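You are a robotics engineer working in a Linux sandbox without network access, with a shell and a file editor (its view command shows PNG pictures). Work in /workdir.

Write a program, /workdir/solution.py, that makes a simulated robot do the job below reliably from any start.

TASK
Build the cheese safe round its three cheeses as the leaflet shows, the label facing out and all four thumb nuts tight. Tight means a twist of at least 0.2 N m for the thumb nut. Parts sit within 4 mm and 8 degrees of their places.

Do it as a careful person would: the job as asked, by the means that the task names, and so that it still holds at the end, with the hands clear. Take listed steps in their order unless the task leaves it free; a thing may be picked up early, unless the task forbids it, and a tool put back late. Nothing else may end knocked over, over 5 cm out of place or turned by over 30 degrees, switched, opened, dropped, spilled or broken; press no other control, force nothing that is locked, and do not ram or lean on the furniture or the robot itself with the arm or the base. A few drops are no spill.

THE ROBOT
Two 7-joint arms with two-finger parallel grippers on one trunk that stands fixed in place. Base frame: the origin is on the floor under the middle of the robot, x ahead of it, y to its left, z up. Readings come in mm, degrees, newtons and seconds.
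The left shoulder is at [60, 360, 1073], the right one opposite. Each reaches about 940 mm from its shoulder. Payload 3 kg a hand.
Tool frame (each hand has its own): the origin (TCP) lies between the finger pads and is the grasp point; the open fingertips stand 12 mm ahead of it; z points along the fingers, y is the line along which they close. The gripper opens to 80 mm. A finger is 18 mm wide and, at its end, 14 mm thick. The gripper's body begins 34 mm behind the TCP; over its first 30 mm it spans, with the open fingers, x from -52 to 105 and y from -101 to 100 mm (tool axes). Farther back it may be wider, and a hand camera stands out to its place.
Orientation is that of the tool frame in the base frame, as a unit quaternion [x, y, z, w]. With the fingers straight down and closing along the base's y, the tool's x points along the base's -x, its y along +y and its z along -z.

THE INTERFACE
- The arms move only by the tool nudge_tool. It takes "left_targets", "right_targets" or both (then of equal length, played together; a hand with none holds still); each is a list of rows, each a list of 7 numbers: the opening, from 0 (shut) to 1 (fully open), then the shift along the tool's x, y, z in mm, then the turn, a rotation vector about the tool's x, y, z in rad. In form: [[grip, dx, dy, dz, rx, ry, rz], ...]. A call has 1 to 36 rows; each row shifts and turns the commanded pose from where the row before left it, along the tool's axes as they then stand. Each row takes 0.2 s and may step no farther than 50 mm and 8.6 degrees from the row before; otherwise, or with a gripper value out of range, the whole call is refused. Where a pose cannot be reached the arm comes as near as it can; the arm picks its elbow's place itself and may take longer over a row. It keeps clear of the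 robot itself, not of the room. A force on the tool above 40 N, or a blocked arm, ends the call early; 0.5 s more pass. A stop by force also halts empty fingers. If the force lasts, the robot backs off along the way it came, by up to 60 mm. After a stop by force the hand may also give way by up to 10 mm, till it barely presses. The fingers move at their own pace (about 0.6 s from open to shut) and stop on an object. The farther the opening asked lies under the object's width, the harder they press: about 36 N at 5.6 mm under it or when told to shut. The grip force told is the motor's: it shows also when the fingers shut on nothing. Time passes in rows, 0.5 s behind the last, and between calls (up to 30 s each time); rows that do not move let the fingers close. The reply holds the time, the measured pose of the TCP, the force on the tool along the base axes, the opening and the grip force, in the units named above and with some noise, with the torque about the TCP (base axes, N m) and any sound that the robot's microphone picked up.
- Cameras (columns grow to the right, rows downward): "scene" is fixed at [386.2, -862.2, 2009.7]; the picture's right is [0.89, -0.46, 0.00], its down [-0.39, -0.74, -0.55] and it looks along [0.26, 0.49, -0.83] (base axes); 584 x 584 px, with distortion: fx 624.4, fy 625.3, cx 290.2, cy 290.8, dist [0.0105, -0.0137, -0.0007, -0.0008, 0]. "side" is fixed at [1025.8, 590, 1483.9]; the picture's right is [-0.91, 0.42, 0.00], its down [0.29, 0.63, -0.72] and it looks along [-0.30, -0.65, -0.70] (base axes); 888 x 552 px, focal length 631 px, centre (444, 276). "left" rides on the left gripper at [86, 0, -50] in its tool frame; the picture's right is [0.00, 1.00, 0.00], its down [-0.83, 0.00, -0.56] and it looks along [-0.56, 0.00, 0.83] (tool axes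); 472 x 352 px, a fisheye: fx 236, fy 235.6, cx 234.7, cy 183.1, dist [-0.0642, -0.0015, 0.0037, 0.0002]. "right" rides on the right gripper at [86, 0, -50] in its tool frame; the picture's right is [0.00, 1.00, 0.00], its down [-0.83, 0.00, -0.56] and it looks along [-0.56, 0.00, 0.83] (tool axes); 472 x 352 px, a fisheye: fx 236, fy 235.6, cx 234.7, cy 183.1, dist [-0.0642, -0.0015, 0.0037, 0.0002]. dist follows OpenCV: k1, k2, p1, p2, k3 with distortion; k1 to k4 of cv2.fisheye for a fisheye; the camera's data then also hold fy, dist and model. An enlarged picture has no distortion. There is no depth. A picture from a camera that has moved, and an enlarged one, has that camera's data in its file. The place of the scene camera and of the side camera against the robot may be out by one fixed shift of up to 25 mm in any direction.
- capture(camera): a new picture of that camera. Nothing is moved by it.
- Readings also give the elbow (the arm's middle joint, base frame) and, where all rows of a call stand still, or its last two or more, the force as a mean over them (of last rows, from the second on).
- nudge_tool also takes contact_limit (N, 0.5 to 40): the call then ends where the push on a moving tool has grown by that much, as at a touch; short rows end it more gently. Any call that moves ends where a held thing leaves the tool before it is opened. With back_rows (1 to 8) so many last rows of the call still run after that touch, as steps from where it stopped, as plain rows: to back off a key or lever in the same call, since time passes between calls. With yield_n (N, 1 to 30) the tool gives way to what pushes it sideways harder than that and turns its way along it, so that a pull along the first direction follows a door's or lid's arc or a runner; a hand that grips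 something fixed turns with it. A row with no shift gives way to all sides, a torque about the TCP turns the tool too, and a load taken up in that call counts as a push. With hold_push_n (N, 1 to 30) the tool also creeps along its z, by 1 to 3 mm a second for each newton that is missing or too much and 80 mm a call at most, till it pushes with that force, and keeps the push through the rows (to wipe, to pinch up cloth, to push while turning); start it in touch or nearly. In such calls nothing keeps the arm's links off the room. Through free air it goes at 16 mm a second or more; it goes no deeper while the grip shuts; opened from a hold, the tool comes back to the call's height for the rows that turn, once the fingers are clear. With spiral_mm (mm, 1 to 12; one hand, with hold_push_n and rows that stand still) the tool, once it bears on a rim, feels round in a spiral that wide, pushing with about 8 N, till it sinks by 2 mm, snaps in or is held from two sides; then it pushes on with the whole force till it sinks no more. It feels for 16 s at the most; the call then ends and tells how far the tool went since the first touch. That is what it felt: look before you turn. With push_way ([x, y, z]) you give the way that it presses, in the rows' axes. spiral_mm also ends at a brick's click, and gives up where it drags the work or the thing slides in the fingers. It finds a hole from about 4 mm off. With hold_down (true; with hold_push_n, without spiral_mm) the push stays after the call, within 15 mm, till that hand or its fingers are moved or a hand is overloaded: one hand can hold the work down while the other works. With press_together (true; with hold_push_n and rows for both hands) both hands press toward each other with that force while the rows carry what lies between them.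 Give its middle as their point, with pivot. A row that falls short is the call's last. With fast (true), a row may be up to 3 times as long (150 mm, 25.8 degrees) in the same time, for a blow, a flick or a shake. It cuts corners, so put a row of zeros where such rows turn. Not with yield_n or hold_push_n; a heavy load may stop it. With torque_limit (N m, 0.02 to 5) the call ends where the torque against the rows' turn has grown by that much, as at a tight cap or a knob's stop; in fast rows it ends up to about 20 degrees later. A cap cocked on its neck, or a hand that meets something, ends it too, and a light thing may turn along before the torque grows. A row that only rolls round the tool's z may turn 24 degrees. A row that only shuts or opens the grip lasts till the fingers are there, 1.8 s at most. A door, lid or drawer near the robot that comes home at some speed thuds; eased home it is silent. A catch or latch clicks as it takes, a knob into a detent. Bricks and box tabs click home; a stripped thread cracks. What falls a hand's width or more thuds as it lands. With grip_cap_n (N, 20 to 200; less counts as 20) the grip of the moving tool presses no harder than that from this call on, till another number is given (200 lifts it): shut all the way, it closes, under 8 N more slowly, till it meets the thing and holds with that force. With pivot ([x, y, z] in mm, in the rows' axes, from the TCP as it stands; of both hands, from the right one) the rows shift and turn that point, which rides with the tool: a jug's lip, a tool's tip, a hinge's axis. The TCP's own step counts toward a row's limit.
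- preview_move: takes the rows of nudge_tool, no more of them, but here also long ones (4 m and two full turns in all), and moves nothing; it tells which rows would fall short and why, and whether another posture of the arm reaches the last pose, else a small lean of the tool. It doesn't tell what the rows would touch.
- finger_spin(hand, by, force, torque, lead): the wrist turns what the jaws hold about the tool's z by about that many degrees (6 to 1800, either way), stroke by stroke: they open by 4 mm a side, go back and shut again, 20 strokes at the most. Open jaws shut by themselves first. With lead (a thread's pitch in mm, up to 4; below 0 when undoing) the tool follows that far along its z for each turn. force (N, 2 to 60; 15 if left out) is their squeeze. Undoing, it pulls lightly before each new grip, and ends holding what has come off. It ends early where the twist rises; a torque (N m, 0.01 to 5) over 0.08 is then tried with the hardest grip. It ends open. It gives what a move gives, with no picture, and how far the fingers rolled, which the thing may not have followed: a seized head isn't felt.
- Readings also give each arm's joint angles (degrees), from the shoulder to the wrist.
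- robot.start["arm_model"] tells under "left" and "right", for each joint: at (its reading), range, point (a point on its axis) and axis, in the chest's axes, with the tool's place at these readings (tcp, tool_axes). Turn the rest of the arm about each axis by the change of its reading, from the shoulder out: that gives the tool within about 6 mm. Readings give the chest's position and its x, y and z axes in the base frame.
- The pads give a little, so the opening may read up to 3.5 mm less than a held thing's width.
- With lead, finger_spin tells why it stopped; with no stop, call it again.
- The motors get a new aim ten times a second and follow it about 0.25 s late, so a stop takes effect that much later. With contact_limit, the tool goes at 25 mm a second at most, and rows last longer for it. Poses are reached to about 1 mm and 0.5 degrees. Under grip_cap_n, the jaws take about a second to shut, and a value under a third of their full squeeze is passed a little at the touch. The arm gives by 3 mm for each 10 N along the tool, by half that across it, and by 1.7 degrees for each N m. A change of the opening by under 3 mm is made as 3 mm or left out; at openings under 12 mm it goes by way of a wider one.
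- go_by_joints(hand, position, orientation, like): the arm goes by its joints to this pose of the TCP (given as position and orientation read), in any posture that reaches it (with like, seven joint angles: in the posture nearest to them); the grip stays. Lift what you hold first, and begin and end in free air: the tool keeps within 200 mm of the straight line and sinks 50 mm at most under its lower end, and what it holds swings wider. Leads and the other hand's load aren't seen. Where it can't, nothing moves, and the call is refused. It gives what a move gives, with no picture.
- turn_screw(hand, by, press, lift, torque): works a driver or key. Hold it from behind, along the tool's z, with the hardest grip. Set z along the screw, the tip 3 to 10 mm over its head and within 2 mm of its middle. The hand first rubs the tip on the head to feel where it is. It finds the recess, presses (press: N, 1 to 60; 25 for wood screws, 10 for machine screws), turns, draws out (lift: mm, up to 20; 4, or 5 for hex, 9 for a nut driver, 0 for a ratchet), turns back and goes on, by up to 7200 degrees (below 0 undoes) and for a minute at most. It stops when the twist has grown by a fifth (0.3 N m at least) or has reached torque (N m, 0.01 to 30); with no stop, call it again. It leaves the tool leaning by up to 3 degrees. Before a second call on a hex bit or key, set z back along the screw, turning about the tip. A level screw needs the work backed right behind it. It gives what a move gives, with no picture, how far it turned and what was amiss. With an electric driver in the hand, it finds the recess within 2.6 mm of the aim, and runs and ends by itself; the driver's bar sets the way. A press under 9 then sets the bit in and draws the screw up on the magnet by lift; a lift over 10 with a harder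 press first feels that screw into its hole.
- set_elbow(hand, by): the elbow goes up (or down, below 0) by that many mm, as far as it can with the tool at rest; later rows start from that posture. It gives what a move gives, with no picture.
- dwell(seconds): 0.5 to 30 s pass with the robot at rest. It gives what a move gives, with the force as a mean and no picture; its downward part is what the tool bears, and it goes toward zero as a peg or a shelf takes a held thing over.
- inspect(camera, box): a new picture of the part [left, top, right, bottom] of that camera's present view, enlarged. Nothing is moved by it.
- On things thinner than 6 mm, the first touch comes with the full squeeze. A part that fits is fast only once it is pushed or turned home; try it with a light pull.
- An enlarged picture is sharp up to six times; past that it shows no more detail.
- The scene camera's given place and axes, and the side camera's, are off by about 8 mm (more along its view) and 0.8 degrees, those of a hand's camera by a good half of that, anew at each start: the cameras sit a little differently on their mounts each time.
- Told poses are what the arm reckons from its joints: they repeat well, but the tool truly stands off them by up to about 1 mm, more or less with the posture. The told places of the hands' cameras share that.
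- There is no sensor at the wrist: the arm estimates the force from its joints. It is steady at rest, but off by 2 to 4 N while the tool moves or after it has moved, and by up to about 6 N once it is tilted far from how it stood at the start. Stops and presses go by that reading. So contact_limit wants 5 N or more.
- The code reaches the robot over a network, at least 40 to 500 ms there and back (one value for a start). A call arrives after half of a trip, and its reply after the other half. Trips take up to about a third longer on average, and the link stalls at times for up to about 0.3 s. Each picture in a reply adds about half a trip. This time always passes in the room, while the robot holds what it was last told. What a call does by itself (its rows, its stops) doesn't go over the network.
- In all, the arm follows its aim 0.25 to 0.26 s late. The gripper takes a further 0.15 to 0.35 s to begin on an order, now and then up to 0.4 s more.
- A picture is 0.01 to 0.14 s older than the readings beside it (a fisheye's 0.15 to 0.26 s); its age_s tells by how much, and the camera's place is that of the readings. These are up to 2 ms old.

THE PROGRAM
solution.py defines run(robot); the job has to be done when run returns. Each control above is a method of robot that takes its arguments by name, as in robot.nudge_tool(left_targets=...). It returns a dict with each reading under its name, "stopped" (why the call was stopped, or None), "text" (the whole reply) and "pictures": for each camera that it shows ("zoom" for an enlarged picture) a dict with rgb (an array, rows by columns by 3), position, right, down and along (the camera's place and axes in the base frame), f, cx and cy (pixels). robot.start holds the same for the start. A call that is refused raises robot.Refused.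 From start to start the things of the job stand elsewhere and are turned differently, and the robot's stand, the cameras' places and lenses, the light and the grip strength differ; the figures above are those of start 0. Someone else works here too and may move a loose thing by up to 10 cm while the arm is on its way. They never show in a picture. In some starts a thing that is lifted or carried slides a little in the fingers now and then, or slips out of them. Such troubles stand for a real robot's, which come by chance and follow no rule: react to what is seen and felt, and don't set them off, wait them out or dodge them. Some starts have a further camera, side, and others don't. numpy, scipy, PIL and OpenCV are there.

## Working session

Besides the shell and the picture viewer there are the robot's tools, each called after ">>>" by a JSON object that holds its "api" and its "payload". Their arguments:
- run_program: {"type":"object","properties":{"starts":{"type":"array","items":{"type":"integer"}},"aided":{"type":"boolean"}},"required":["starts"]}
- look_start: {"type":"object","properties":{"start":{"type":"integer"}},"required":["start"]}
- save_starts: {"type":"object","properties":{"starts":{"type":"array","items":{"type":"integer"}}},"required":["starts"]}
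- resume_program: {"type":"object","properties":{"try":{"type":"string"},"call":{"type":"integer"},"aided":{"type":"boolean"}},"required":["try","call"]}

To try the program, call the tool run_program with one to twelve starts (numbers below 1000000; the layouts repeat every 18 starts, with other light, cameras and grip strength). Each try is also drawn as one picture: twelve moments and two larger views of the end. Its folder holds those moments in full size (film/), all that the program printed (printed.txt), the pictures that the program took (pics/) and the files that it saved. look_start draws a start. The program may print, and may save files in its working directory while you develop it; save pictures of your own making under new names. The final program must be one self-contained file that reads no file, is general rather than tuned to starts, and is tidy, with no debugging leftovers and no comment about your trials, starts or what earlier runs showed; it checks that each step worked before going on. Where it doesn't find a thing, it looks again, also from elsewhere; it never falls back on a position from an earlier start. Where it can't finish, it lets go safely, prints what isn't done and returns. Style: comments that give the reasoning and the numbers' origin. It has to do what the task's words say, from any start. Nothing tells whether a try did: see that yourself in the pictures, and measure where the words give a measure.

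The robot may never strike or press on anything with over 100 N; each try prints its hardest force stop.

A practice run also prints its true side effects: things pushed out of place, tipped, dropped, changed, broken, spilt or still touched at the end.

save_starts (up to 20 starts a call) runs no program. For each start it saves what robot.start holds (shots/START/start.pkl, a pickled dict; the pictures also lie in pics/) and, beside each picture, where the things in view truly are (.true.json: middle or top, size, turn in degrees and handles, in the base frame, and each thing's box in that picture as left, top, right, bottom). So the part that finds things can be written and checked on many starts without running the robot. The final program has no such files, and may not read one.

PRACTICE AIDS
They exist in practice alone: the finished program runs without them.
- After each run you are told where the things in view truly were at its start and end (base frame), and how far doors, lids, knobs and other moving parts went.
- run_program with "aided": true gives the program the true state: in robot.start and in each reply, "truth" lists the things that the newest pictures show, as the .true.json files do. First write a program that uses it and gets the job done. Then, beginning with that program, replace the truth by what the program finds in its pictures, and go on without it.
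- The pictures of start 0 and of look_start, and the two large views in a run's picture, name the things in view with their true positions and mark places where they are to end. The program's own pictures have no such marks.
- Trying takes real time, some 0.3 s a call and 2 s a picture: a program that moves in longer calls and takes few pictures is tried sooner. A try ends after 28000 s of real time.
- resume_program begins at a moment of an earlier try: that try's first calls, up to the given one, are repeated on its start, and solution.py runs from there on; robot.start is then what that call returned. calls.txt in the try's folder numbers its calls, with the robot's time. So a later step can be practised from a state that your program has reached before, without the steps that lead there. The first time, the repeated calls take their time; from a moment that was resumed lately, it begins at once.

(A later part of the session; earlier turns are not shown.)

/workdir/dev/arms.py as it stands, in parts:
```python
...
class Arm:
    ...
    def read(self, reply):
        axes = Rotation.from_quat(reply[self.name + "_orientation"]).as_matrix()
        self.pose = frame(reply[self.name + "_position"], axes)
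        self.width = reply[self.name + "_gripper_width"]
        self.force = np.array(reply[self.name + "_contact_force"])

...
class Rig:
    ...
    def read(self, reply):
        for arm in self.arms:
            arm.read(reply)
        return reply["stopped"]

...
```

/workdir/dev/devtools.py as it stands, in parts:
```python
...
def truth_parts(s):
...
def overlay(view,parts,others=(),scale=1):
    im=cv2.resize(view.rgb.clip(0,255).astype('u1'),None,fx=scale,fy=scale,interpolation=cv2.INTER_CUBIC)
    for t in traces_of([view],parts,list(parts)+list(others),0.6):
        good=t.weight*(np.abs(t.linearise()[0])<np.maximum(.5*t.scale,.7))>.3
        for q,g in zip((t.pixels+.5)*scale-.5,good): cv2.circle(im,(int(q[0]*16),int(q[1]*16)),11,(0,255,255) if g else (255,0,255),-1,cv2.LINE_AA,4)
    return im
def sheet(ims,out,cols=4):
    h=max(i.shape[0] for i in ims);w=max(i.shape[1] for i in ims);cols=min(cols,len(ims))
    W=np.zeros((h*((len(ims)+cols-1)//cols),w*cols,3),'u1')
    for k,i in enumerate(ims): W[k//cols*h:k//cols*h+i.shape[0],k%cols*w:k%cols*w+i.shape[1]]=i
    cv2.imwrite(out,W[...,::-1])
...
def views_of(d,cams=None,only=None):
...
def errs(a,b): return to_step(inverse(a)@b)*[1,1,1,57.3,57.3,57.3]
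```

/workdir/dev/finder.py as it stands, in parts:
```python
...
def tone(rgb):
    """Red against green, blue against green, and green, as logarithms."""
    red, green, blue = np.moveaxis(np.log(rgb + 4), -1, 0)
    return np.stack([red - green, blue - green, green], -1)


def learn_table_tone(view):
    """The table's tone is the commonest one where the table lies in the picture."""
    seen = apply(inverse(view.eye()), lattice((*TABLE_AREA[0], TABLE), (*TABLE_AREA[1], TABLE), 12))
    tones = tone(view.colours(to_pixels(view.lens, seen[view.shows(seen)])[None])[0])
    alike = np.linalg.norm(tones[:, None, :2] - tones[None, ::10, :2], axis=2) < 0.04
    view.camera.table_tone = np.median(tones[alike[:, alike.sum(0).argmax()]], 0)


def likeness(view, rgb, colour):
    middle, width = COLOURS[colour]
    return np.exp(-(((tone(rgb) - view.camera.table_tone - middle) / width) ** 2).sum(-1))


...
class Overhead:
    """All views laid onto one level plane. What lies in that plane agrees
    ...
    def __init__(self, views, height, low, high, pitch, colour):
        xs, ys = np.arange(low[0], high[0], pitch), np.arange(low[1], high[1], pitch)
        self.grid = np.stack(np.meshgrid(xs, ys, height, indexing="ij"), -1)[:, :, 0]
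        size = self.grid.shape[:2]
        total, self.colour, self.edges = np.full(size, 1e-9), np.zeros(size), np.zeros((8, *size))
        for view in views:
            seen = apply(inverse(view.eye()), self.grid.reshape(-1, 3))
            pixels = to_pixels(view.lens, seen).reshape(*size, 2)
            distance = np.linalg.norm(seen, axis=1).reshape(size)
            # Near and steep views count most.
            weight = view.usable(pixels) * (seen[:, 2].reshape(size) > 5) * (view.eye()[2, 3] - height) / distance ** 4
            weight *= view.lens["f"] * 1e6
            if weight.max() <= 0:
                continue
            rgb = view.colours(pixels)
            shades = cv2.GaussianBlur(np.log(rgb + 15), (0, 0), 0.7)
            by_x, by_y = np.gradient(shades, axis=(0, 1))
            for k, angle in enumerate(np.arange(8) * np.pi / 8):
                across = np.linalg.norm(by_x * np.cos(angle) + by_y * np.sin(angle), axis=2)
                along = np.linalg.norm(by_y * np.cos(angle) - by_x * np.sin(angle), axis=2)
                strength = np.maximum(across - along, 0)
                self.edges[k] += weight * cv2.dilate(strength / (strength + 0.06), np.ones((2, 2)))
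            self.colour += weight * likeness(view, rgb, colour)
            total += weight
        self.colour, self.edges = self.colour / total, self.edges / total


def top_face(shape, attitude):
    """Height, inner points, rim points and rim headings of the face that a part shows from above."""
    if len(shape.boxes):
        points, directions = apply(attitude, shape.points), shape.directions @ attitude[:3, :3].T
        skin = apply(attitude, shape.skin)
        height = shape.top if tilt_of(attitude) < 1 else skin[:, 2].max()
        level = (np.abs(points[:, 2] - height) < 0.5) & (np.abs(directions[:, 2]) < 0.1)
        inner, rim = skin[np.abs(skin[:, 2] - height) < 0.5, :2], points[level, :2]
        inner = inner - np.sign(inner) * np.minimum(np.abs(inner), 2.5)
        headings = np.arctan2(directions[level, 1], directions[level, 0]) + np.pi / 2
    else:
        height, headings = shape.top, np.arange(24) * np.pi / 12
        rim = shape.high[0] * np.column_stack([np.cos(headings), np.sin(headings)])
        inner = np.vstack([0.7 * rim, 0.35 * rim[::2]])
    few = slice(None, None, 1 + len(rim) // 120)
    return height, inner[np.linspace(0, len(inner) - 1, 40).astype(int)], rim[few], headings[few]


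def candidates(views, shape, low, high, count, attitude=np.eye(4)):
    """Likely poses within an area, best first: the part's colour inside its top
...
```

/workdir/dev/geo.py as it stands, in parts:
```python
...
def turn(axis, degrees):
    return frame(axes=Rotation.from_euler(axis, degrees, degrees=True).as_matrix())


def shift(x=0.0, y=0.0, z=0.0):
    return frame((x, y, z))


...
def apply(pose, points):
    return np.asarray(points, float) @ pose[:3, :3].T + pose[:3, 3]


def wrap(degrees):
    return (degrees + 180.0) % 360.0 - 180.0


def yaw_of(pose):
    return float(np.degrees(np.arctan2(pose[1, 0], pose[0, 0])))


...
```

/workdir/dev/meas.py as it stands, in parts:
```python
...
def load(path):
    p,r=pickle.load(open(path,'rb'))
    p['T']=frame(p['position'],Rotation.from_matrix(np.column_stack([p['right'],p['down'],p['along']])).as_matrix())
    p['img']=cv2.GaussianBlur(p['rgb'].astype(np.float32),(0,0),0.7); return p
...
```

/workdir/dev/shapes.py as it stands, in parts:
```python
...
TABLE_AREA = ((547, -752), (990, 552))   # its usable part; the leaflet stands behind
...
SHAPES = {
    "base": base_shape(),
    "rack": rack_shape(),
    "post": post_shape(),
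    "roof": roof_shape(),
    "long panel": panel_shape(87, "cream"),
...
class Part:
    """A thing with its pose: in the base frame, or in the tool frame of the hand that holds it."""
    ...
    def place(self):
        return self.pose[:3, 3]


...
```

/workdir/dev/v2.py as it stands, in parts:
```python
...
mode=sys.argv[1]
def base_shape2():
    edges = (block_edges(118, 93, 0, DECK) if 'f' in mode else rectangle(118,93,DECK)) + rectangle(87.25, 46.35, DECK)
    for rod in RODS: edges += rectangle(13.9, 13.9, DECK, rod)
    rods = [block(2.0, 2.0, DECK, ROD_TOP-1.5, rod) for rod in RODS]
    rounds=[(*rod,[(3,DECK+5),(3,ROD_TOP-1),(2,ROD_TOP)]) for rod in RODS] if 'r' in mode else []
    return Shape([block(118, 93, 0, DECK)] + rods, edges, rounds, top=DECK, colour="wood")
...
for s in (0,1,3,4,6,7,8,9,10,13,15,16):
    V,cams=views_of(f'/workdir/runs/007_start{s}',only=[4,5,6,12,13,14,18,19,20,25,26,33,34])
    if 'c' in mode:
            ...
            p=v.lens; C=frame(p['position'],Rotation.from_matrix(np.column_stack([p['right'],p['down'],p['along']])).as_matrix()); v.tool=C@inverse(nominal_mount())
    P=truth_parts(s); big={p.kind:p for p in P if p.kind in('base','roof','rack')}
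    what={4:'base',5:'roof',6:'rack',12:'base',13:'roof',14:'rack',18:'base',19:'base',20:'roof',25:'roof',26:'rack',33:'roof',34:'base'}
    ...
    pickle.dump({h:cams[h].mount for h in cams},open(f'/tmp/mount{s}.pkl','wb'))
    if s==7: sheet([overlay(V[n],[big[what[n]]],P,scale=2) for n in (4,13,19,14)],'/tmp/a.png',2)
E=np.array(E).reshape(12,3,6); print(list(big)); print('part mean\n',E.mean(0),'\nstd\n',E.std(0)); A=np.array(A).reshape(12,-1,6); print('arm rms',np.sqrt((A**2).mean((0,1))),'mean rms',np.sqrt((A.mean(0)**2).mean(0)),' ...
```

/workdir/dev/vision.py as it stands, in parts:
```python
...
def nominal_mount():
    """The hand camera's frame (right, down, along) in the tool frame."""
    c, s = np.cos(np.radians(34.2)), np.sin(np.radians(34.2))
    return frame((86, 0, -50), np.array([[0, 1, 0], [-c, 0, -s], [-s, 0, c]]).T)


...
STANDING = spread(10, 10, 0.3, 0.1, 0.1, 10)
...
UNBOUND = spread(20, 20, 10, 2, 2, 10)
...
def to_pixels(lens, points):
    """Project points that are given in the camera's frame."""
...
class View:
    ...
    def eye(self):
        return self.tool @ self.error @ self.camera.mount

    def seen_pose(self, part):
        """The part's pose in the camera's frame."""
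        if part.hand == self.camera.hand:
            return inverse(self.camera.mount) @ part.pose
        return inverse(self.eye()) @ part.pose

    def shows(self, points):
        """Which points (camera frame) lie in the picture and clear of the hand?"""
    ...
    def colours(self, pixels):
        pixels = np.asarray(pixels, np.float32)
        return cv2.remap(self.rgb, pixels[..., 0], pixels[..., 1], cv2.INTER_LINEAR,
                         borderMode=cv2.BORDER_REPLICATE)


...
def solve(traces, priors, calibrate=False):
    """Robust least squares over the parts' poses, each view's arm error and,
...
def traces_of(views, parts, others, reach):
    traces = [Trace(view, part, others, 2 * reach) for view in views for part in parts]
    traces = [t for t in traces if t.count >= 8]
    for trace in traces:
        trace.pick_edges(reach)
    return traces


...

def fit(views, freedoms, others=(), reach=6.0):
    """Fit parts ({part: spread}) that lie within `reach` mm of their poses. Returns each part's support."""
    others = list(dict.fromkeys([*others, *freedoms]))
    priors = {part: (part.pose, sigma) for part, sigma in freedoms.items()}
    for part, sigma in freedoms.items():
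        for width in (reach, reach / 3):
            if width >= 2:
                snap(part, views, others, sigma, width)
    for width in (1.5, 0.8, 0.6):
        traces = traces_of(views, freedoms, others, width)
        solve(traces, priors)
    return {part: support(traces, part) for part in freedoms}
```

```bash
cd /workdir/dev; sed -i 's/height = shape.top if tilt_of(attitude) < 1 else/height = shape.top + attitude[2, 3] if tilt_of(attitude) < 1 else/; s/height, headings = shape.top, np.arange/height, headings = shape.top + attitude[2, 3], np.arange/' finder.py
python3 - <<'E'
s=open('/workdir/dev/v2.py').read()
a=s.index('def base_shape2'); b=s.index('E=[];')
s=s[:a]+s[b:]
s=s.replace("[4,5,6,12,13,14,18,19,20,25,26,33,34]","[4,5,12,13,18,19,20,25,33,34]").replace("('base','roof','rack')","('base','roof')").replace("reshape(12,3,6)","reshape(12,2,6)").replace("(4,13,19,14)","(4,13,19,18)")
open('/workdir/dev/v2.py','w').write(s)
E
python3 v2.py c; python3 v2.py x; python3 v4.py
```

```text
0 1.1 [-0.44  1.33  6.88 -0.03  0.    0.63] [-3.99 -1.75 -2.82 -0.24  0.37 -0.06]
1 0.9 [-1.08 -0.66  1.86  0.04  0.68 -0.27] [ 1.04  5.38 -2.83  0.16  0.19  0.15]
3 1.0 [ 0.95 -0.65 -2.03 -0.28 -0.01  0.04] [-0.57  2.74  2.08 -0.19 -0.08  0.24]
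['base', 'roof']
part mean
 [[-0.12 -0.19  0.   -0.03  0.04 -0.11]
 [-0.16 -0.28 -0.01 -0.   -0.   -0.18]] 
std
 [[0.54 0.67 0.12 0.07 0.05 0.38]
 [0.64 0.67 0.12 0.07 0.08 0.31]]
arm rms [0.2  0.21 0.15 0.03 0.03 0.02] mean rms [0.12 0.14 0.04 0.01 0.01 0.01] sup [0.84 0.96]
0 1.1 [-0.26  1.03  6.7  -0.08  0.09  0.44] [-4.16 -1.85 -2.95 -0.31  0.43 -0.16]
1 1.8 [-0.96 -0.23  1.65 -0.01  0.63 -0.22] [ 1.79  5.15 -2.74  0.13  0.08  0.19]
3 1.2 [ 0.68 -0.23 -2.31 -0.29  0.04 -0.08] [-0.85  2.37  2.55 -0.26 -0.02  0.16]
['base', 'roof']
part mean
 [[ 0.02 -0.07 -0.03 -0.04  0.02 -0.09]
 [-0.03 -0.18  0.03  0.02 -0.01 -0.17]] 
std
 [[0.43 0.52 0.09 0.04 0.04 0.35]
 [0.59 0.49 0.09 0.04 0.05 0.26]]
arm rms [0.17 0.2  0.14 0.03 0.03 0.04] mean rms [0.11 0.13 0.08 0.01 0.02 0.02] sup [0.85 0.96]
0 ['rack: rank0 d11 a-0', 'post: rank5 d4 a-7', 'post: rank5 d107 a24', 'short panel: rank3 d3 a-2']
1 ['post: rank2 d267 a-10', 'post: rank2 d190 a-32', 'post: rank2 d134 a39', 'post: rank2 d2 a11']
3 ['base: rank0 d10 a-2', 'post: rank0 d124 a-44', 'post: rank0 d1 a7', 'post: rank0 d116 a-9', 'post: rank0 d85 a4']
4 ['base: rank0 d13 a1', 'roof: rank0 d15 a1', 'rack: rank0 d19 a1', 'slate: rank0 d13 a-1', 'nut: rank2 d7 a0', 'nut: rank3 d9 a0', 'post: rank5 d395 a-9', 'post: rank5 d461 a-11', 'post: rank5 d581 a28', 'post: rank5 d530 a15', 'short panel: rank2 d7 a1', 'short panel: rank4 d7 a5']
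6 ['post: rank3 d1 a-9', 'post: rank0 d67 a24', 'short panel: rank2 d4 a1']
7 ['base: rank0 d10 a-1', 'rack: rank0 d9 a-1', 'nut: rank3 d6 a0', 'nut: rank2 d7 a0', 'post: rank0 d9 a-4', 'post: rank0 d70 a31', 'post: rank0 d126 a-6', 'post: rank0 d83 a-3', 'short panel: rank1 d9 a0']
8 ['post: rank1 d3 a-7', 'post: rank1 d75 a24', 'post: rank0 d96 a-42']
9 ['roof: rank0 d9 a0', 'slate: rank0 d9 a-0', 'post: rank4 d6 a1', 'post: rank4 d61 a4', 'post: rank1 d2 a12']
10 ['rack: rank0 d13 a-2', 'post: rank0 d68 a14', 'post: rank0 d88 a-38', 'post: rank0 d202 a25']
13 ['base: rank0 d11 a-2', 'post: rank0 d404 a31', 'post: rank0 d443 a26', 'post: rank5 d491 a44', 'post: rank5 d524 a44']
15 ['base: rank0 d15 a0', 'roof: rank0 d9 a-0', 'slate: rank0 d11 a-0', 'post: rank3 d94 a-21', 'post: rank3 d170 a2', 'post: rank3 d223 a-24', 'short panel: rank1 d5 a-2', 'short panel: rank3 d10 a2']
16 ['post: rank1 d62 a-9', 'short panel: rank3 d9 a-2']
{'base': 0.66, 'roof': 0.72, 'rack': 0.15, 'slate': 0.16, 'goat cheese': 0.83, 'washed cheese': 0.83, 'ashed cheese': 0.85, 'nut': 0.76, 'post': 0.95, 'labelled panel': 1.17, 'long panel': 1.88, 'short panel': 1.48}
```

```bash
cd /workdir/dev; python3 - <<'E'
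s=open('/workdir/dev/finder.py').read()
s=s.replace("self.colour += weight * likeness(view, rgb, colour)","self.colour += weight * np.sqrt(likeness(view, rgb, colour))")
s=s.replace("self.colour, self.edges = self.colour / total, self.edges / total","self.colour, self.edges = (self.colour / total) ** 2, self.edges / total")
s+='''

def nearest_turn(pose, yaw, period):
    """The same placing of a part that repeats every `period` degrees, turned as near to `yaw` as it can be."""
    return pose @ turn("z", period * round(wrap(yaw - yaw_of(pose)) / period))


def calibrate(sights):
    """Find how the cameras sit on the hands from views of the base and the roof:
    [(view, part), ...]. Returns the views that showed their part well."""
    traces = []
    for view, part in sights:
        for pose in candidates([view], part.shape, part.place[:2] - 50, part.place[:2] + 50, 1):
            seen = Part(part.kind, nearest_turn(pose, yaw_of(part.pose), 180))
            if fit([view], {seen: UNBOUND}, reach=8, widths=(4, 3, 2, 1.2, 0.8, 0.6))[seen] > 0.6:
                traces += traces_of([view], [seen], [], 0.6)
                traces[-1].part = part
    priors = {t.part: (t.part.pose, STANDING) for t in traces}
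    for window in (300, 30, 3) if traces else ():
        for trace in traces:
            trace.window = window
        solve(traces, priors, calibrate=True)
    return [t.view for t in traces]
'''
open('/workdir/dev/finder.py','w').write(s)
s=open('/workdir/dev/vision.py').read()
s=s.replace("def fit(views, freedoms, others=(), reach=6.0):","def fit(views, freedoms, others=(), reach=6.0, widths=(1.5, 0.8, 0.6)):").replace("for width in (1.5, 0.8, 0.6):","for width in widths:")
open('/workdir/dev/vision.py','w').write(s)
E
cat > v5.py <<'E'
import sys
for f in ('geo','shapes','vision','finder','devtools'): exec(open(f'/workdir/dev/{f}.py').read())
E=[]
for s in (0,1,3,4,6,7,8,9,10,13,15,16):
    V,cams=views_of(f'/workdir/runs/007_start{s}'); P={p.kind:p for p in truth_parts(s)}
    learn_table_tone(V[2]); learn_table_tone(V[3]); t0=time.time()
    B={k:Part(k,nearest_turn(candidates([V[3]],SHAPES[k],*TABLE_AREA,1)[0],-90,180)) for k in('base','roof')}
    what={4:'base',5:'roof',12:'base',13:'roof',18:'base',19:'base',20:'roof',25:'roof',33:'roof',34:'base'}
    good=calibrate([(V[n],B[k]) for n,k in what.items()])
    E.append([errs(P[k].pose,B[k].pose) for k in B])
    print(s,round(time.time()-t0,1),[n for n in what if V[n] not in good],*[errs(nominal_mount(),cams[h].mount) for h in cams],np.abs([errs(np.eye(4),v.error) for v in good]).max(0))
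    pickle.dump({h:cams[h].mount for h in cams},open(f'/tmp/mount{s}.pkl','wb'))
print(np.mean(E,0),np.std(E,0))
E
python3 v5.py; python3 v4.py | cut -c1-400
```

```text
0 2.9 [] [-0.19  0.8   6.82 -0.11  0.08  0.43] [-4.26 -1.98 -2.89 -0.33  0.44 -0.15] [0.25 0.28 0.3  0.03 0.02 0.08]
1 2.8 [4, 34] [ 1.22 -0.35  2.44 -0.02  0.38  0.25] [ 2.43  6.87 -3.34  0.38 -0.22  0.82] [1.08 1.08 1.3  0.13 0.2  0.17]
3 2.7 [] [ 0.68 -0.39 -2.19 -0.31  0.05 -0.08] [-0.86  2.34  2.56 -0.27 -0.02  0.15] [0.22 0.3  0.25 0.03 0.03 0.11]
4 2.8 [12, 18] [0. 0. 0. 0. 0. 0.] [ 3.36  4.15 10.37 -0.63  0.45  0.  ] [0.14 0.23 0.29 0.02 0.03 0.11]
6 2.8 [] [-4.53 -2.67  2.3  -0.15 -0.03 -0.2 ] [-1.83 -0.09  0.78  0.13  0.35  0.09] [0.13 0.12 0.41 0.03 0.05 0.05]
7 2.9 [12, 18] [0. 0. 0. 0. 0. 0.] [-3.49 -3.2  -3.26  0.31  0.53 -0.14] [0.2  0.19 0.25 0.04 0.1  0.04]
8 2.8 [] [ 0.41 -2.02 -6.88  0.54 -0.06  0.14] [ 2.27  1.81  4.5  -0.04 -0.25 -0.19] [0.3  0.3  0.28 0.04 0.05 0.08]
9 2.8 [] [-1.81 -0.78 -0.43  0.26 -0.13  0.1 ] [ 2.2  -2.89  1.5   0.07  0.6  -0.  ] [0.24 0.23 0.38 0.05 0.07 0.04]
10 2.8 [] [-4.65  0.95 -1.78 -0.3   0.04 -0.26] [ 3.91  3.16 -0.53  0.18 -0.9  -0.32] [0.17 0.11 0.3  0.1  0.14 0.07]
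13 2.8 [] [ 5.89 -0.91 -1.37 -0.2  -0.69  0.43] [ 4.69  0.32 -4.16 -0.02  0.16  0.24] [0.77 3.13 0.94 0.07 0.07 0.12]
15 2.7 [4, 18, 34] [-0.09  2.25  0.94 -0.23 -0.12  0.13] [ 6.25  4.34 -0.5  -0.18  0.24  0.67] [1.03 0.81 0.56 0.05 0.13 0.09]
16 2.9 [] [-0.09 -2.37 -2.24 -0.17 -0.26  0.01] [ 0.55  0.55 -1.35 -0.32  0.08  0.48] [0.64 2.5  0.37 0.12 0.08 0.1 ]
[[ 0.36  0.18 -0.05 -0.05  0.   -0.24]
 [ 0.3  -0.55  0.05  0.03 -0.   -0.34]] [[0.81 0.61 0.23 0.04 0.09 0.43]
 [0.56 0.62 0.23 0.04 0.09 0.31]]
0 ['rack: rank0 d11 a-0', 'post: rank1 d118 a33', 'post: rank0 d135 a4', 'short panel: rank3 d3 a-2']
1 ['washed cheese: rank0 d999 a0', 'nut: rank1 d4 a0', 'post: rank5 d244 a-10', 'post: rank3 d192 a-32', 'post: rank3 d136 a39', 'post: rank3 d4 a11']
3 ['base: rank0 d10 a-2', 'post: rank0 d124 a-44', 'post: rank0 d1 a7', 'post: rank0 d116 a-9', 'post: rank0 d85 a4']
4 ['base: rank0 d13 a1', 'roof: rank0 d15 a1', 'rack: rank0 d19 a1', 'slate: rank0 d13 a-1', 'washed cheese: rank0 d999 a0', 'nut: rank1 d46 a0', 'nut: rank0 d127 a0', 'post: rank3 d468 a1', 'post: rank3 d535 a-1', 'post: rank4 d653 a38', 'post: rank4 d600 a25', 'short panel: rank3 d9 a1', 'short panel: rank3 d61 a1']
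6 ['post: rank2 d1 a-9', 'post: rank0 d67 a24']
7 ['base: rank0 d10 a-1', 'rack: rank0 d9 a-1', 'nut: rank0 d61 a0', 'nut: rank1 d79 a0', 'post: rank1 d363 a36', 'post: rank5 d383 a21', 'post: rank5 d415 a-16', 'post: rank1 d432 a37', 'short panel: rank0 d49 a0', 'short panel: rank0 d4 a0']
8 ['post: rank1 d1 a-7', 'post: rank1 d77 a24', 'post: rank0 d96 a-42']
9 ['roof: rank0 d9 a0', 'slate: rank0 d9 a-0', 'washed cheese: rank0 d999 a0', 'post: rank2 d93 a1', 'post: rank2 d84 a4', 'post: rank2 d3 a24']
10 ['rack: rank0 d13 a-2', 'washed cheese: rank0 d999 a0', 'post: rank0 d68 a14', 'post: rank0 d88 a-38', 'post: rank0 d202 a25']
13 ['base: rank0 d11 a-2', 'post: rank5 d405 a41', 'post: rank5 d442 a36', 'post: rank5 d489 a-36', 'post: rank5 d522 a-36']
15 ['base: rank0 d15 a0', 'roof: rank0 d9 a-0', 'slate: rank0 d11 a-0', 'post: rank4 d369 a38', 'post: rank4 d459 a19', 'post: rank4 d537 a42', 'post: rank4 d592 a16', 'short panel: rank3 d7 a-2']
16 ['post: rank2 d62 a-9', 'short panel: rank2 d6 a-2']
{'base': 0.59, 'roof': 0.65, 'rack': 0.15, 'slate': 0.16, 'goat cheese': 0.81, 'washed cheese': 0.81, 'ashed cheese': 0.82, 'nut': 0.76, 'post': 0.9, 'labelled panel': 1.11, 'long panel': 1.76, 'short panel': 1.43}
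```

```bash
cd /workdir/dev; cat > /tmp/t.py <<'E'
for f in ('geo','shapes','vision','finder','devtools'): exec(open(f'/workdir/dev/{f}.py').read())
ims=[]
for s,n in ((1,4),(4,12),(7,18),(15,34),(13,12),(16,12)):
    V,cams=views_of(f'/workdir/runs/007_start{s}',only=[2,3,n]); P={p.kind:p for p in truth_parts(s)}
    learn_table_tone(V[2]); learn_table_tone(V[3]); part=P['base']; view=V[n]
    pose=candidates([view], part.shape, part.place[:2] - 50, part.place[:2] + 50, 1)[0]
    seen=Part('base',nearest_turn(pose,-90,180)); a=errs(part.pose,seen.pose); ims.append(overlay(view,[seen]))
    sup=fit([view], {seen: UNBOUND}, reach=8, widths=(4, 3, 2, 1.2, 0.8, 0.6))[seen]
    print(s,n,a,errs(part.pose,seen.pose),sup); ims.append(overlay(view,[seen]))
sheet(ims,'/tmp/a.png',4)
E
python3 /tmp/t.py
```

```text
1 4 [ 2.   -8.    0.    0.    0.   -0.76] [ 3.22 -5.87 -1.94  0.29  0.12  0.45] 0.5167288184165955
4 12 [ -7.93 -10.35   0.     0.     0.     1.1 ] [ -5.58 -11.86  -2.08   0.13   0.34  -0.17] 0.3863890469074249
7 18 [-9.43 -3.87  0.    0.    0.    1.08] [-10.78  -4.13  -2.16   0.4   -0.29   1.17] 0.4436255693435669
15 34 [ 10.68 -14.25   0.     0.     0.     0.25] [ 12.36 -12.28  -0.89  -0.43  -0.49  -0.65] 0.581234335899353
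13 12 [-1.1   0.89  0.    0.    0.   -1.63] [ 1.3   2.58 -1.69 -0.1   0.3  -0.36] 0.9188826084136963
16 12 [-4.06  0.72  0.    0.    0.   -1.34] [-2.23  3.26 -1.53 -0.14  0.31 -0.49] 0.9328036308288574
```

View /tmp/a.png

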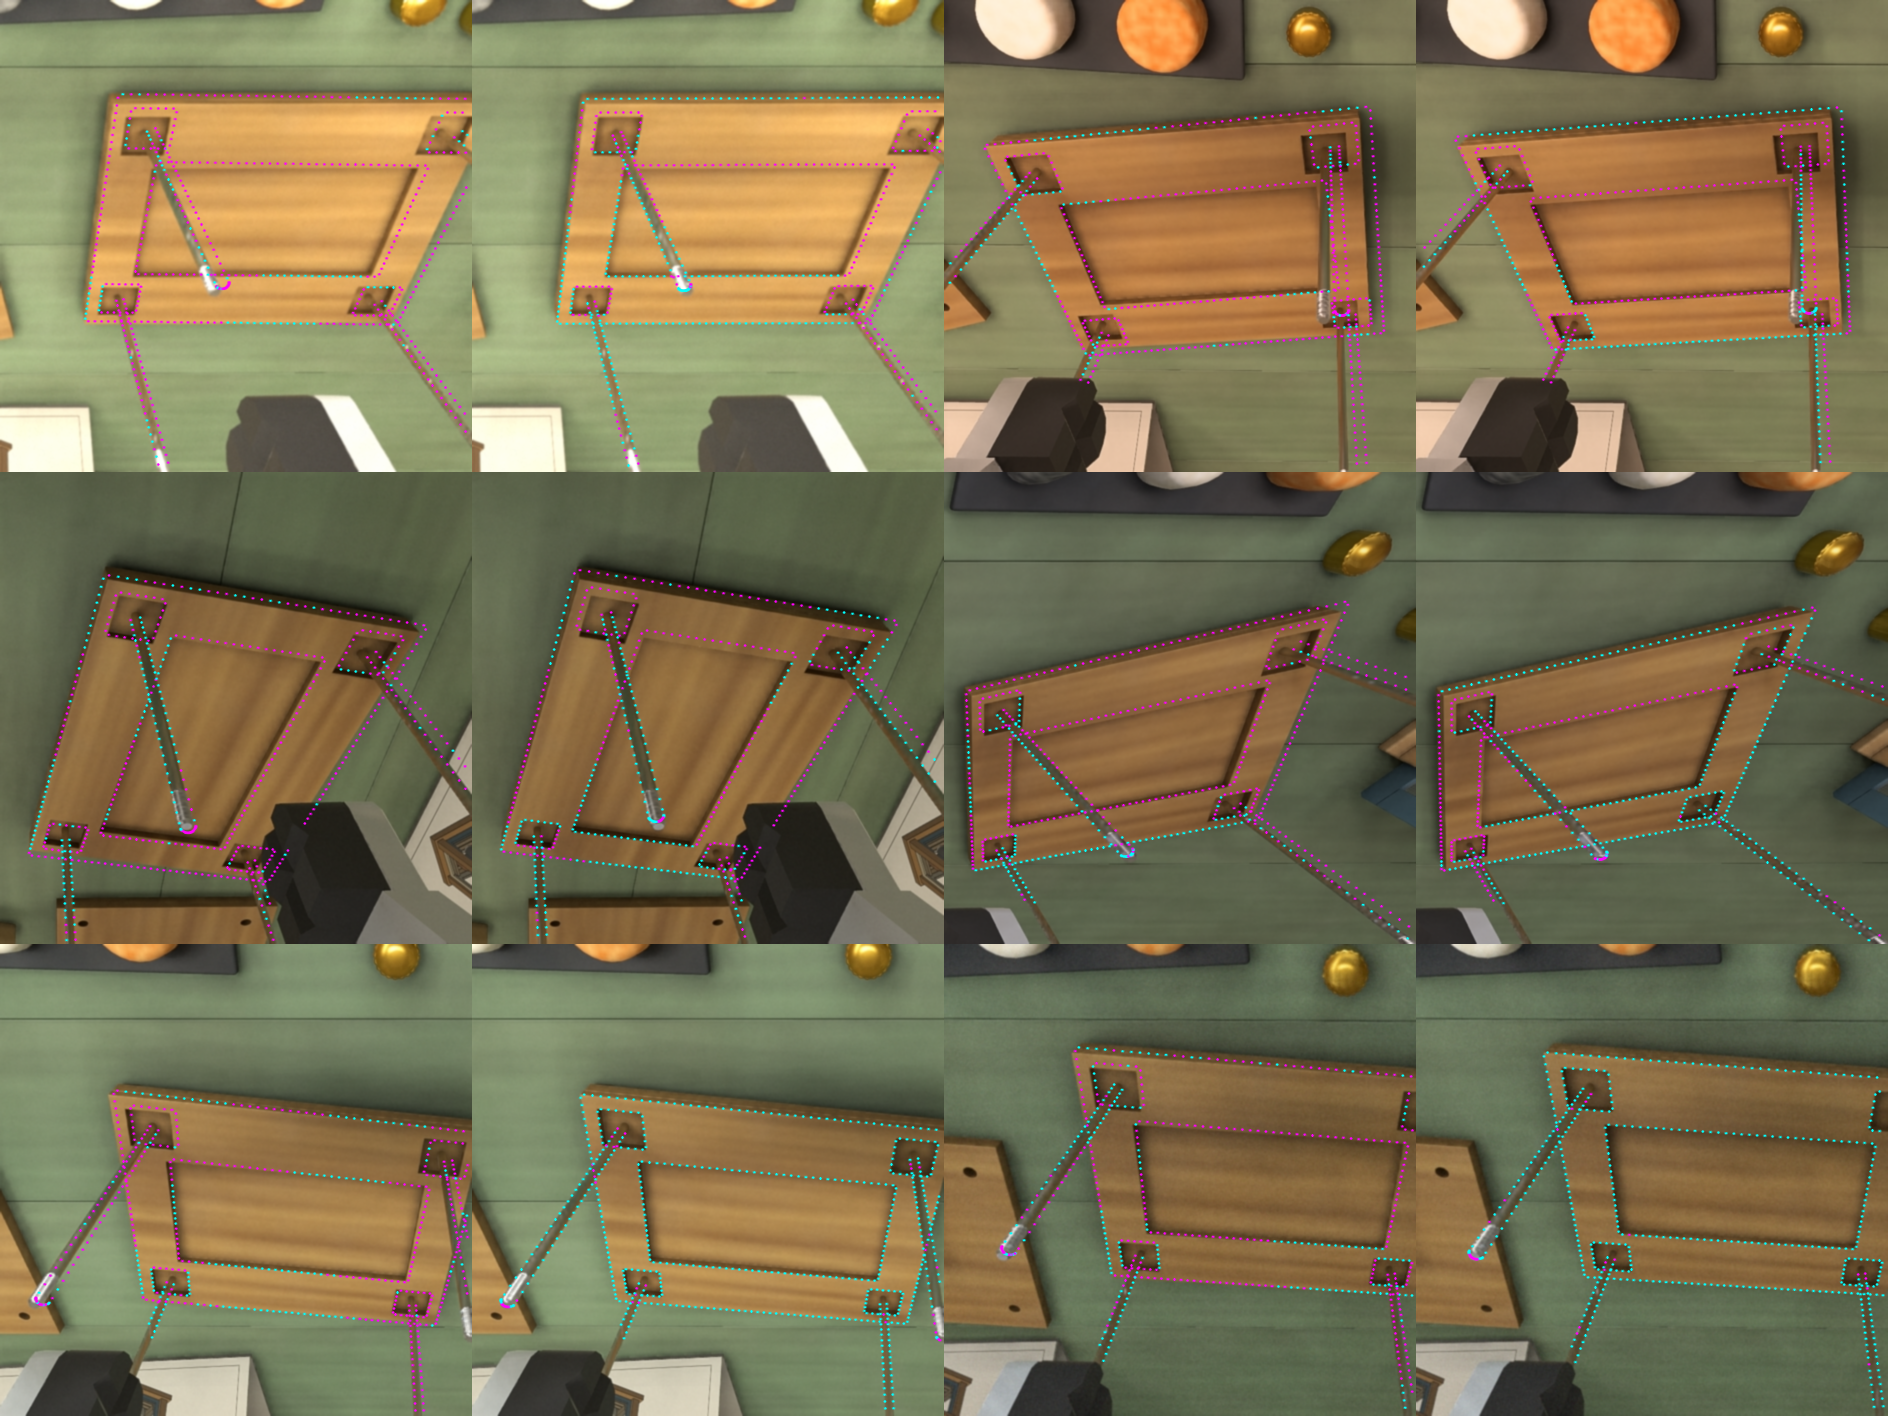

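```bash
cd /workdir/dev; python3 - <<'E'
s=open('/workdir/dev/finder.py').read()
a=s.index('def calibrate')
s=s[:a]+'''def sighting(view, part):
    """The edges of a board in the view of a camera that may sit far off its told place."""
    best, best_support = None, 0.72
    # A camera that sits higher or lower sees the board smaller or larger.
    for lift in (0, -6, 6, -12, 12, -18, 18):
        for pose in candidates([view], part.shape, part.place[:2] - 50, part.place[:2] + 50, 1, shift(z=lift)):
            seen = Part(part.kind, nearest_turn(pose, yaw_of(part.pose), 180))
            found = fit([view], {seen: UNBOUND}, reach=6, widths=(3, 2, 1.2, 0.8, 0.6))[seen]
            if found > best_support:
                best, best_support = traces_of([view], [seen], [], 0.6)[0], found
                best.part = part
        if best_support > 0.86:
            break
    return best


def calibrate(traces):
    """Find how the cameras sit on the hands from sightings of the base and the
    roof. Returns the sightings that agree with each other."""
    traces = list(traces)
    while traces:
        priors = {t.part: (t.part.pose, STANDING) for t in traces}
        for window in (300, 30, 3):
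            for trace in traces:
                trace.window = window
            solve(traces, priors, calibrate=True)
        worst = max(traces, key=lambda t: np.linalg.norm(t.view.error[:3, 3]))
        if np.linalg.norm(worst.view.error[:3, 3]) < 1.0:    # the arm itself errs by up to 1 mm
            break
        traces.remove(worst)
    return traces
'''
s=s.replace('''    return np.exp(-(((tone(rgb) - view.camera.table_tone - middle) / width) ** 2).sum(-1))''','''    # In a bright picture the colour's red may lie beyond what the sensor can show.
    red, blue, green = view.camera.table_tone + middle
    expected = tone(np.minimum(np.exp(green + np.array([red, 0, blue])) - 4, 245))
    return np.exp(-(((tone(rgb) - expected) / width) ** 2).sum(-1))''')
open('/workdir/dev/finder.py','w').write(s)
s=open('/workdir/dev/v5.py').read()
s=s.replace("good=calibrate([(V[n],B[k]) for n,k in what.items()])","good=[t.view for t in calibrate(filter(None,[sighting(V[n],B[k]) for n,k in what.items()]))]")
open('/workdir/dev/v5.py','w').write(s)
E
python3 v5.py; python3 v4.py | cut -c1-400
```

```text
0 2.8 [] [-0.18  0.79  6.81 -0.11  0.08  0.43] [-4.27 -1.98 -2.88 -0.33  0.44 -0.15] [0.26 0.29 0.3  0.03 0.02 0.08]
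1 3.7 [] [ 0.   -1.21  1.47 -0.1   0.59 -0.12] [-0.48  2.77 -4.54 -0.13  0.31  0.24] [0.2  0.17 0.46 0.06 0.07 0.04]
3 2.7 [] [ 0.68 -0.39 -2.18 -0.31  0.05 -0.08] [-0.86  2.33  2.55 -0.27 -0.02  0.15] [0.23 0.31 0.25 0.03 0.03 0.11]
4 3.1 [] [ 2.57  1.67 -5.5  -0.72 -0.46 -0.3 ] [ 3.18  4.17 10.38 -0.63  0.5  -0.05] [0.21 0.25 0.29 0.03 0.04 0.11]
6 3.2 [] [-4.53 -2.67  2.3  -0.15 -0.03 -0.2 ] [-1.83 -0.09  0.78  0.13  0.35  0.09] [0.13 0.12 0.41 0.03 0.05 0.05]
7 3.2 [] [ 1.12  5.47 -5.31 -0.26 -0.1  -0.23] [-3.66 -3.23 -3.22  0.3   0.57 -0.22] [0.35 0.18 0.27 0.04 0.09 0.04]
8 2.9 [] [ 0.44 -2.01 -6.9   0.54 -0.07  0.13] [ 2.26  1.79  4.52 -0.04 -0.25 -0.19] [0.3  0.3  0.28 0.04 0.05 0.08]
9 2.8 [] [-1.8  -0.79 -0.41  0.26 -0.13  0.1 ] [ 2.21 -2.87  1.49  0.07  0.6  -0.  ] [0.24 0.24 0.36 0.06 0.07 0.04]
10 3.2 [] [-4.62  0.97 -1.82 -0.31  0.03 -0.27] [ 3.89  3.11 -0.48  0.18 -0.89 -0.32] [0.17 0.12 0.32 0.1  0.15 0.07]
13 3.4 [] [ 4.71 -1.37 -1.85 -0.15 -0.41  0.02] [ 1.6   1.48 -3.99  0.04  0.59 -0.11] [0.11 0.12 0.29 0.04 0.07 0.03]
15 3.8 [] [-1.71  0.92 -7.23 -0.25 -0.06  0.06] [ 5.15  1.06 -1.22 -0.53  0.41  0.36] [0.21 0.24 0.22 0.04 0.03 0.07]
16 4.0 [] [-0.71 -2.71 -2.57 -0.14 -0.1  -0.25] [-1.45  1.28 -1.14 -0.28  0.36  0.28] [0.24 0.26 0.34 0.06 0.07 0.04]
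[[ 0.02 -0.03  0.   -0.05  0.01 -0.1 ]
 [ 0.06 -0.2  -0.01  0.03  0.01 -0.16]] [[0.37 0.55 0.09 0.03 0.03 0.34]
 [0.48 0.45 0.09 0.03 0.02 0.25]]
0 ['rack: rank0 d11 a-0', 'post: rank1 d118 a33', 'post: rank0 d135 a4', 'short panel: rank3 d3 a-2']
1 ['washed cheese: rank0 d999 a0', 'post: rank5 d244 a-10', 'post: rank3 d192 a-32', 'post: rank3 d136 a39', 'post: rank3 d4 a11']
3 ['base: rank0 d10 a-2', 'post: rank0 d124 a-44', 'post: rank0 d1 a7', 'post: rank0 d116 a-9', 'post: rank0 d85 a4']
4 ['base: rank0 d13 a1', 'roof: rank0 d15 a1', 'rack: rank0 d19 a1', 'slate: rank0 d13 a-1', 'post: rank1 d371 a11', 'post: rank1 d433 a9', 'post: rank1 d548 a-42', 'post: rank1 d502 a35', 'short panel: rank3 d1 a1']
6 ['post: rank2 d1 a-9', 'post: rank0 d67 a24']
7 ['base: rank0 d10 a-1', 'rack: rank0 d9 a-1', 'post: rank0 d68 a31', 'post: rank0 d123 a-6', 'post: rank0 d76 a-3']
8 ['post: rank1 d1 a-7', 'post: rank1 d77 a24', 'post: rank0 d96 a-42']
9 ['roof: rank0 d9 a0', 'slate: rank0 d9 a-0', 'washed cheese: rank0 d999 a0', 'post: rank1 d93 a-29', 'post: rank1 d84 a-26']
10 ['rack: rank0 d13 a-2', 'post: rank0 d68 a14', 'post: rank0 d88 a-38', 'post: rank0 d202 a25']
13 ['base: rank0 d11 a-2', 'post: rank0 d404 a31', 'post: rank0 d443 a26', 'post: rank4 d491 a44', 'post: rank4 d524 a44']
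15 ['base: rank0 d15 a0', 'roof: rank0 d9 a-0', 'slate: rank0 d11 a-0', 'post: rank5 d6 a-22', 'post: rank5 d89 a-41', 'post: rank5 d165 a-18', 'post: rank5 d219 a-44']
16 ['post: rank1 d62 a-9', 'short panel: rank2 d9 a-2']
{'base': 0.54, 'roof': 0.58, 'rack': 0.14, 'slate': 0.15, 'goat cheese': 0.72, 'washed cheese': 0.73, 'ashed cheese': 0.74, 'nut': 0.69, 'post': 0.8, 'labelled panel': 1.0, 'long panel': 1.5, 'short panel': 1.2}
```

```bash
cd /workdir/dev; cat > /tmp/t.py <<'E'
for f in ('geo','shapes','vision','finder','devtools'): exec(open(f'/workdir/dev/{f}.py').read())
ims=[]
for s in (1,9,13,4):
    V,cams=views_of(f'/workdir/runs/007_start{s}'); P=truth_parts(s)
    learn_table_tone(V[2]); learn_table_tone(V[3])
    m=pickle.load(open(f'/tmp/mount{s}.pkl','rb'))
    for h in cams: cams[h].mount=m[h]
    w=[p for p in P if p.kind=='washed cheese'][0]
    for i in (2,3,10,16,17,23):
        v=V[i]; q=apply(v.seen_pose(w),[(0,0,22)]); c=v.colours(to_pixels(v.lens,q)[None])[0]
        if s in(1,9): print(s,i,v.shows(q),c,tone(c)-v.camera.table_tone,likeness(v,c,'orange'))
    for W in ([V[i] for i in(2,3,10,16,17,23)],[V[i] for i in(7,21,28)]):
        o=Overhead(W,870,(547,0),(850,420),1,'wood')
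        ims+=[np.dstack([o.colour*255]*3).astype('u1'),np.dstack([o.edges.max(0)*255]*3).astype('u1')]
sheet(ims,'/tmp/a.png',4)
E
python3 /tmp/t.py
```

```text
1 2 [ True] [[233.87 169.5   90.48]] [[ 0.41 -0.3   0.29]] [0.33]
1 3 [ True] [[254.58 188.74  97.75]] [[ 0.37 -0.33  0.18]] [0.41]
1 10 [ True] [[232.52 181.09 104.87]] [[ 0.34 -0.23  0.36]] [0.02]
1 16 [ True] [[251.2  193.75 112.84]] [[ 0.35 -0.22  0.43]] [0.02]
1 17 [ True] [[240.89 168.18  86.95]] [[ 0.43 -0.33  0.07]] [0.1]
1 23 [False] [[44.26 42.25 36.12]] [[ 0.13  0.16 -1.03]] [0.]
9 2 [ True] [[250.06 172.77  84.2 ]] [[ 0.41 -0.36  0.26]] [0.87]
9 3 [ True] [[254.55 177.38  84.51]] [[ 0.4  -0.38  0.15]] [0.28]
9 10 [ True] [[254.89 200.37 111.63]] [[ 0.28 -0.23  0.4 ]] [0.02]
9 16 [ True] [[253.85 187.66  95.84]] [[ 0.34 -0.32  0.34]] [0.3]
9 17 [ True] [[253.58 172.15  82.57]] [[ 0.43 -0.37  0.12]] [0.14]
9 23 [False] [[51.73 46.44 36.85]] [[ 0.14  0.13 -1.  ]] [0.]
```

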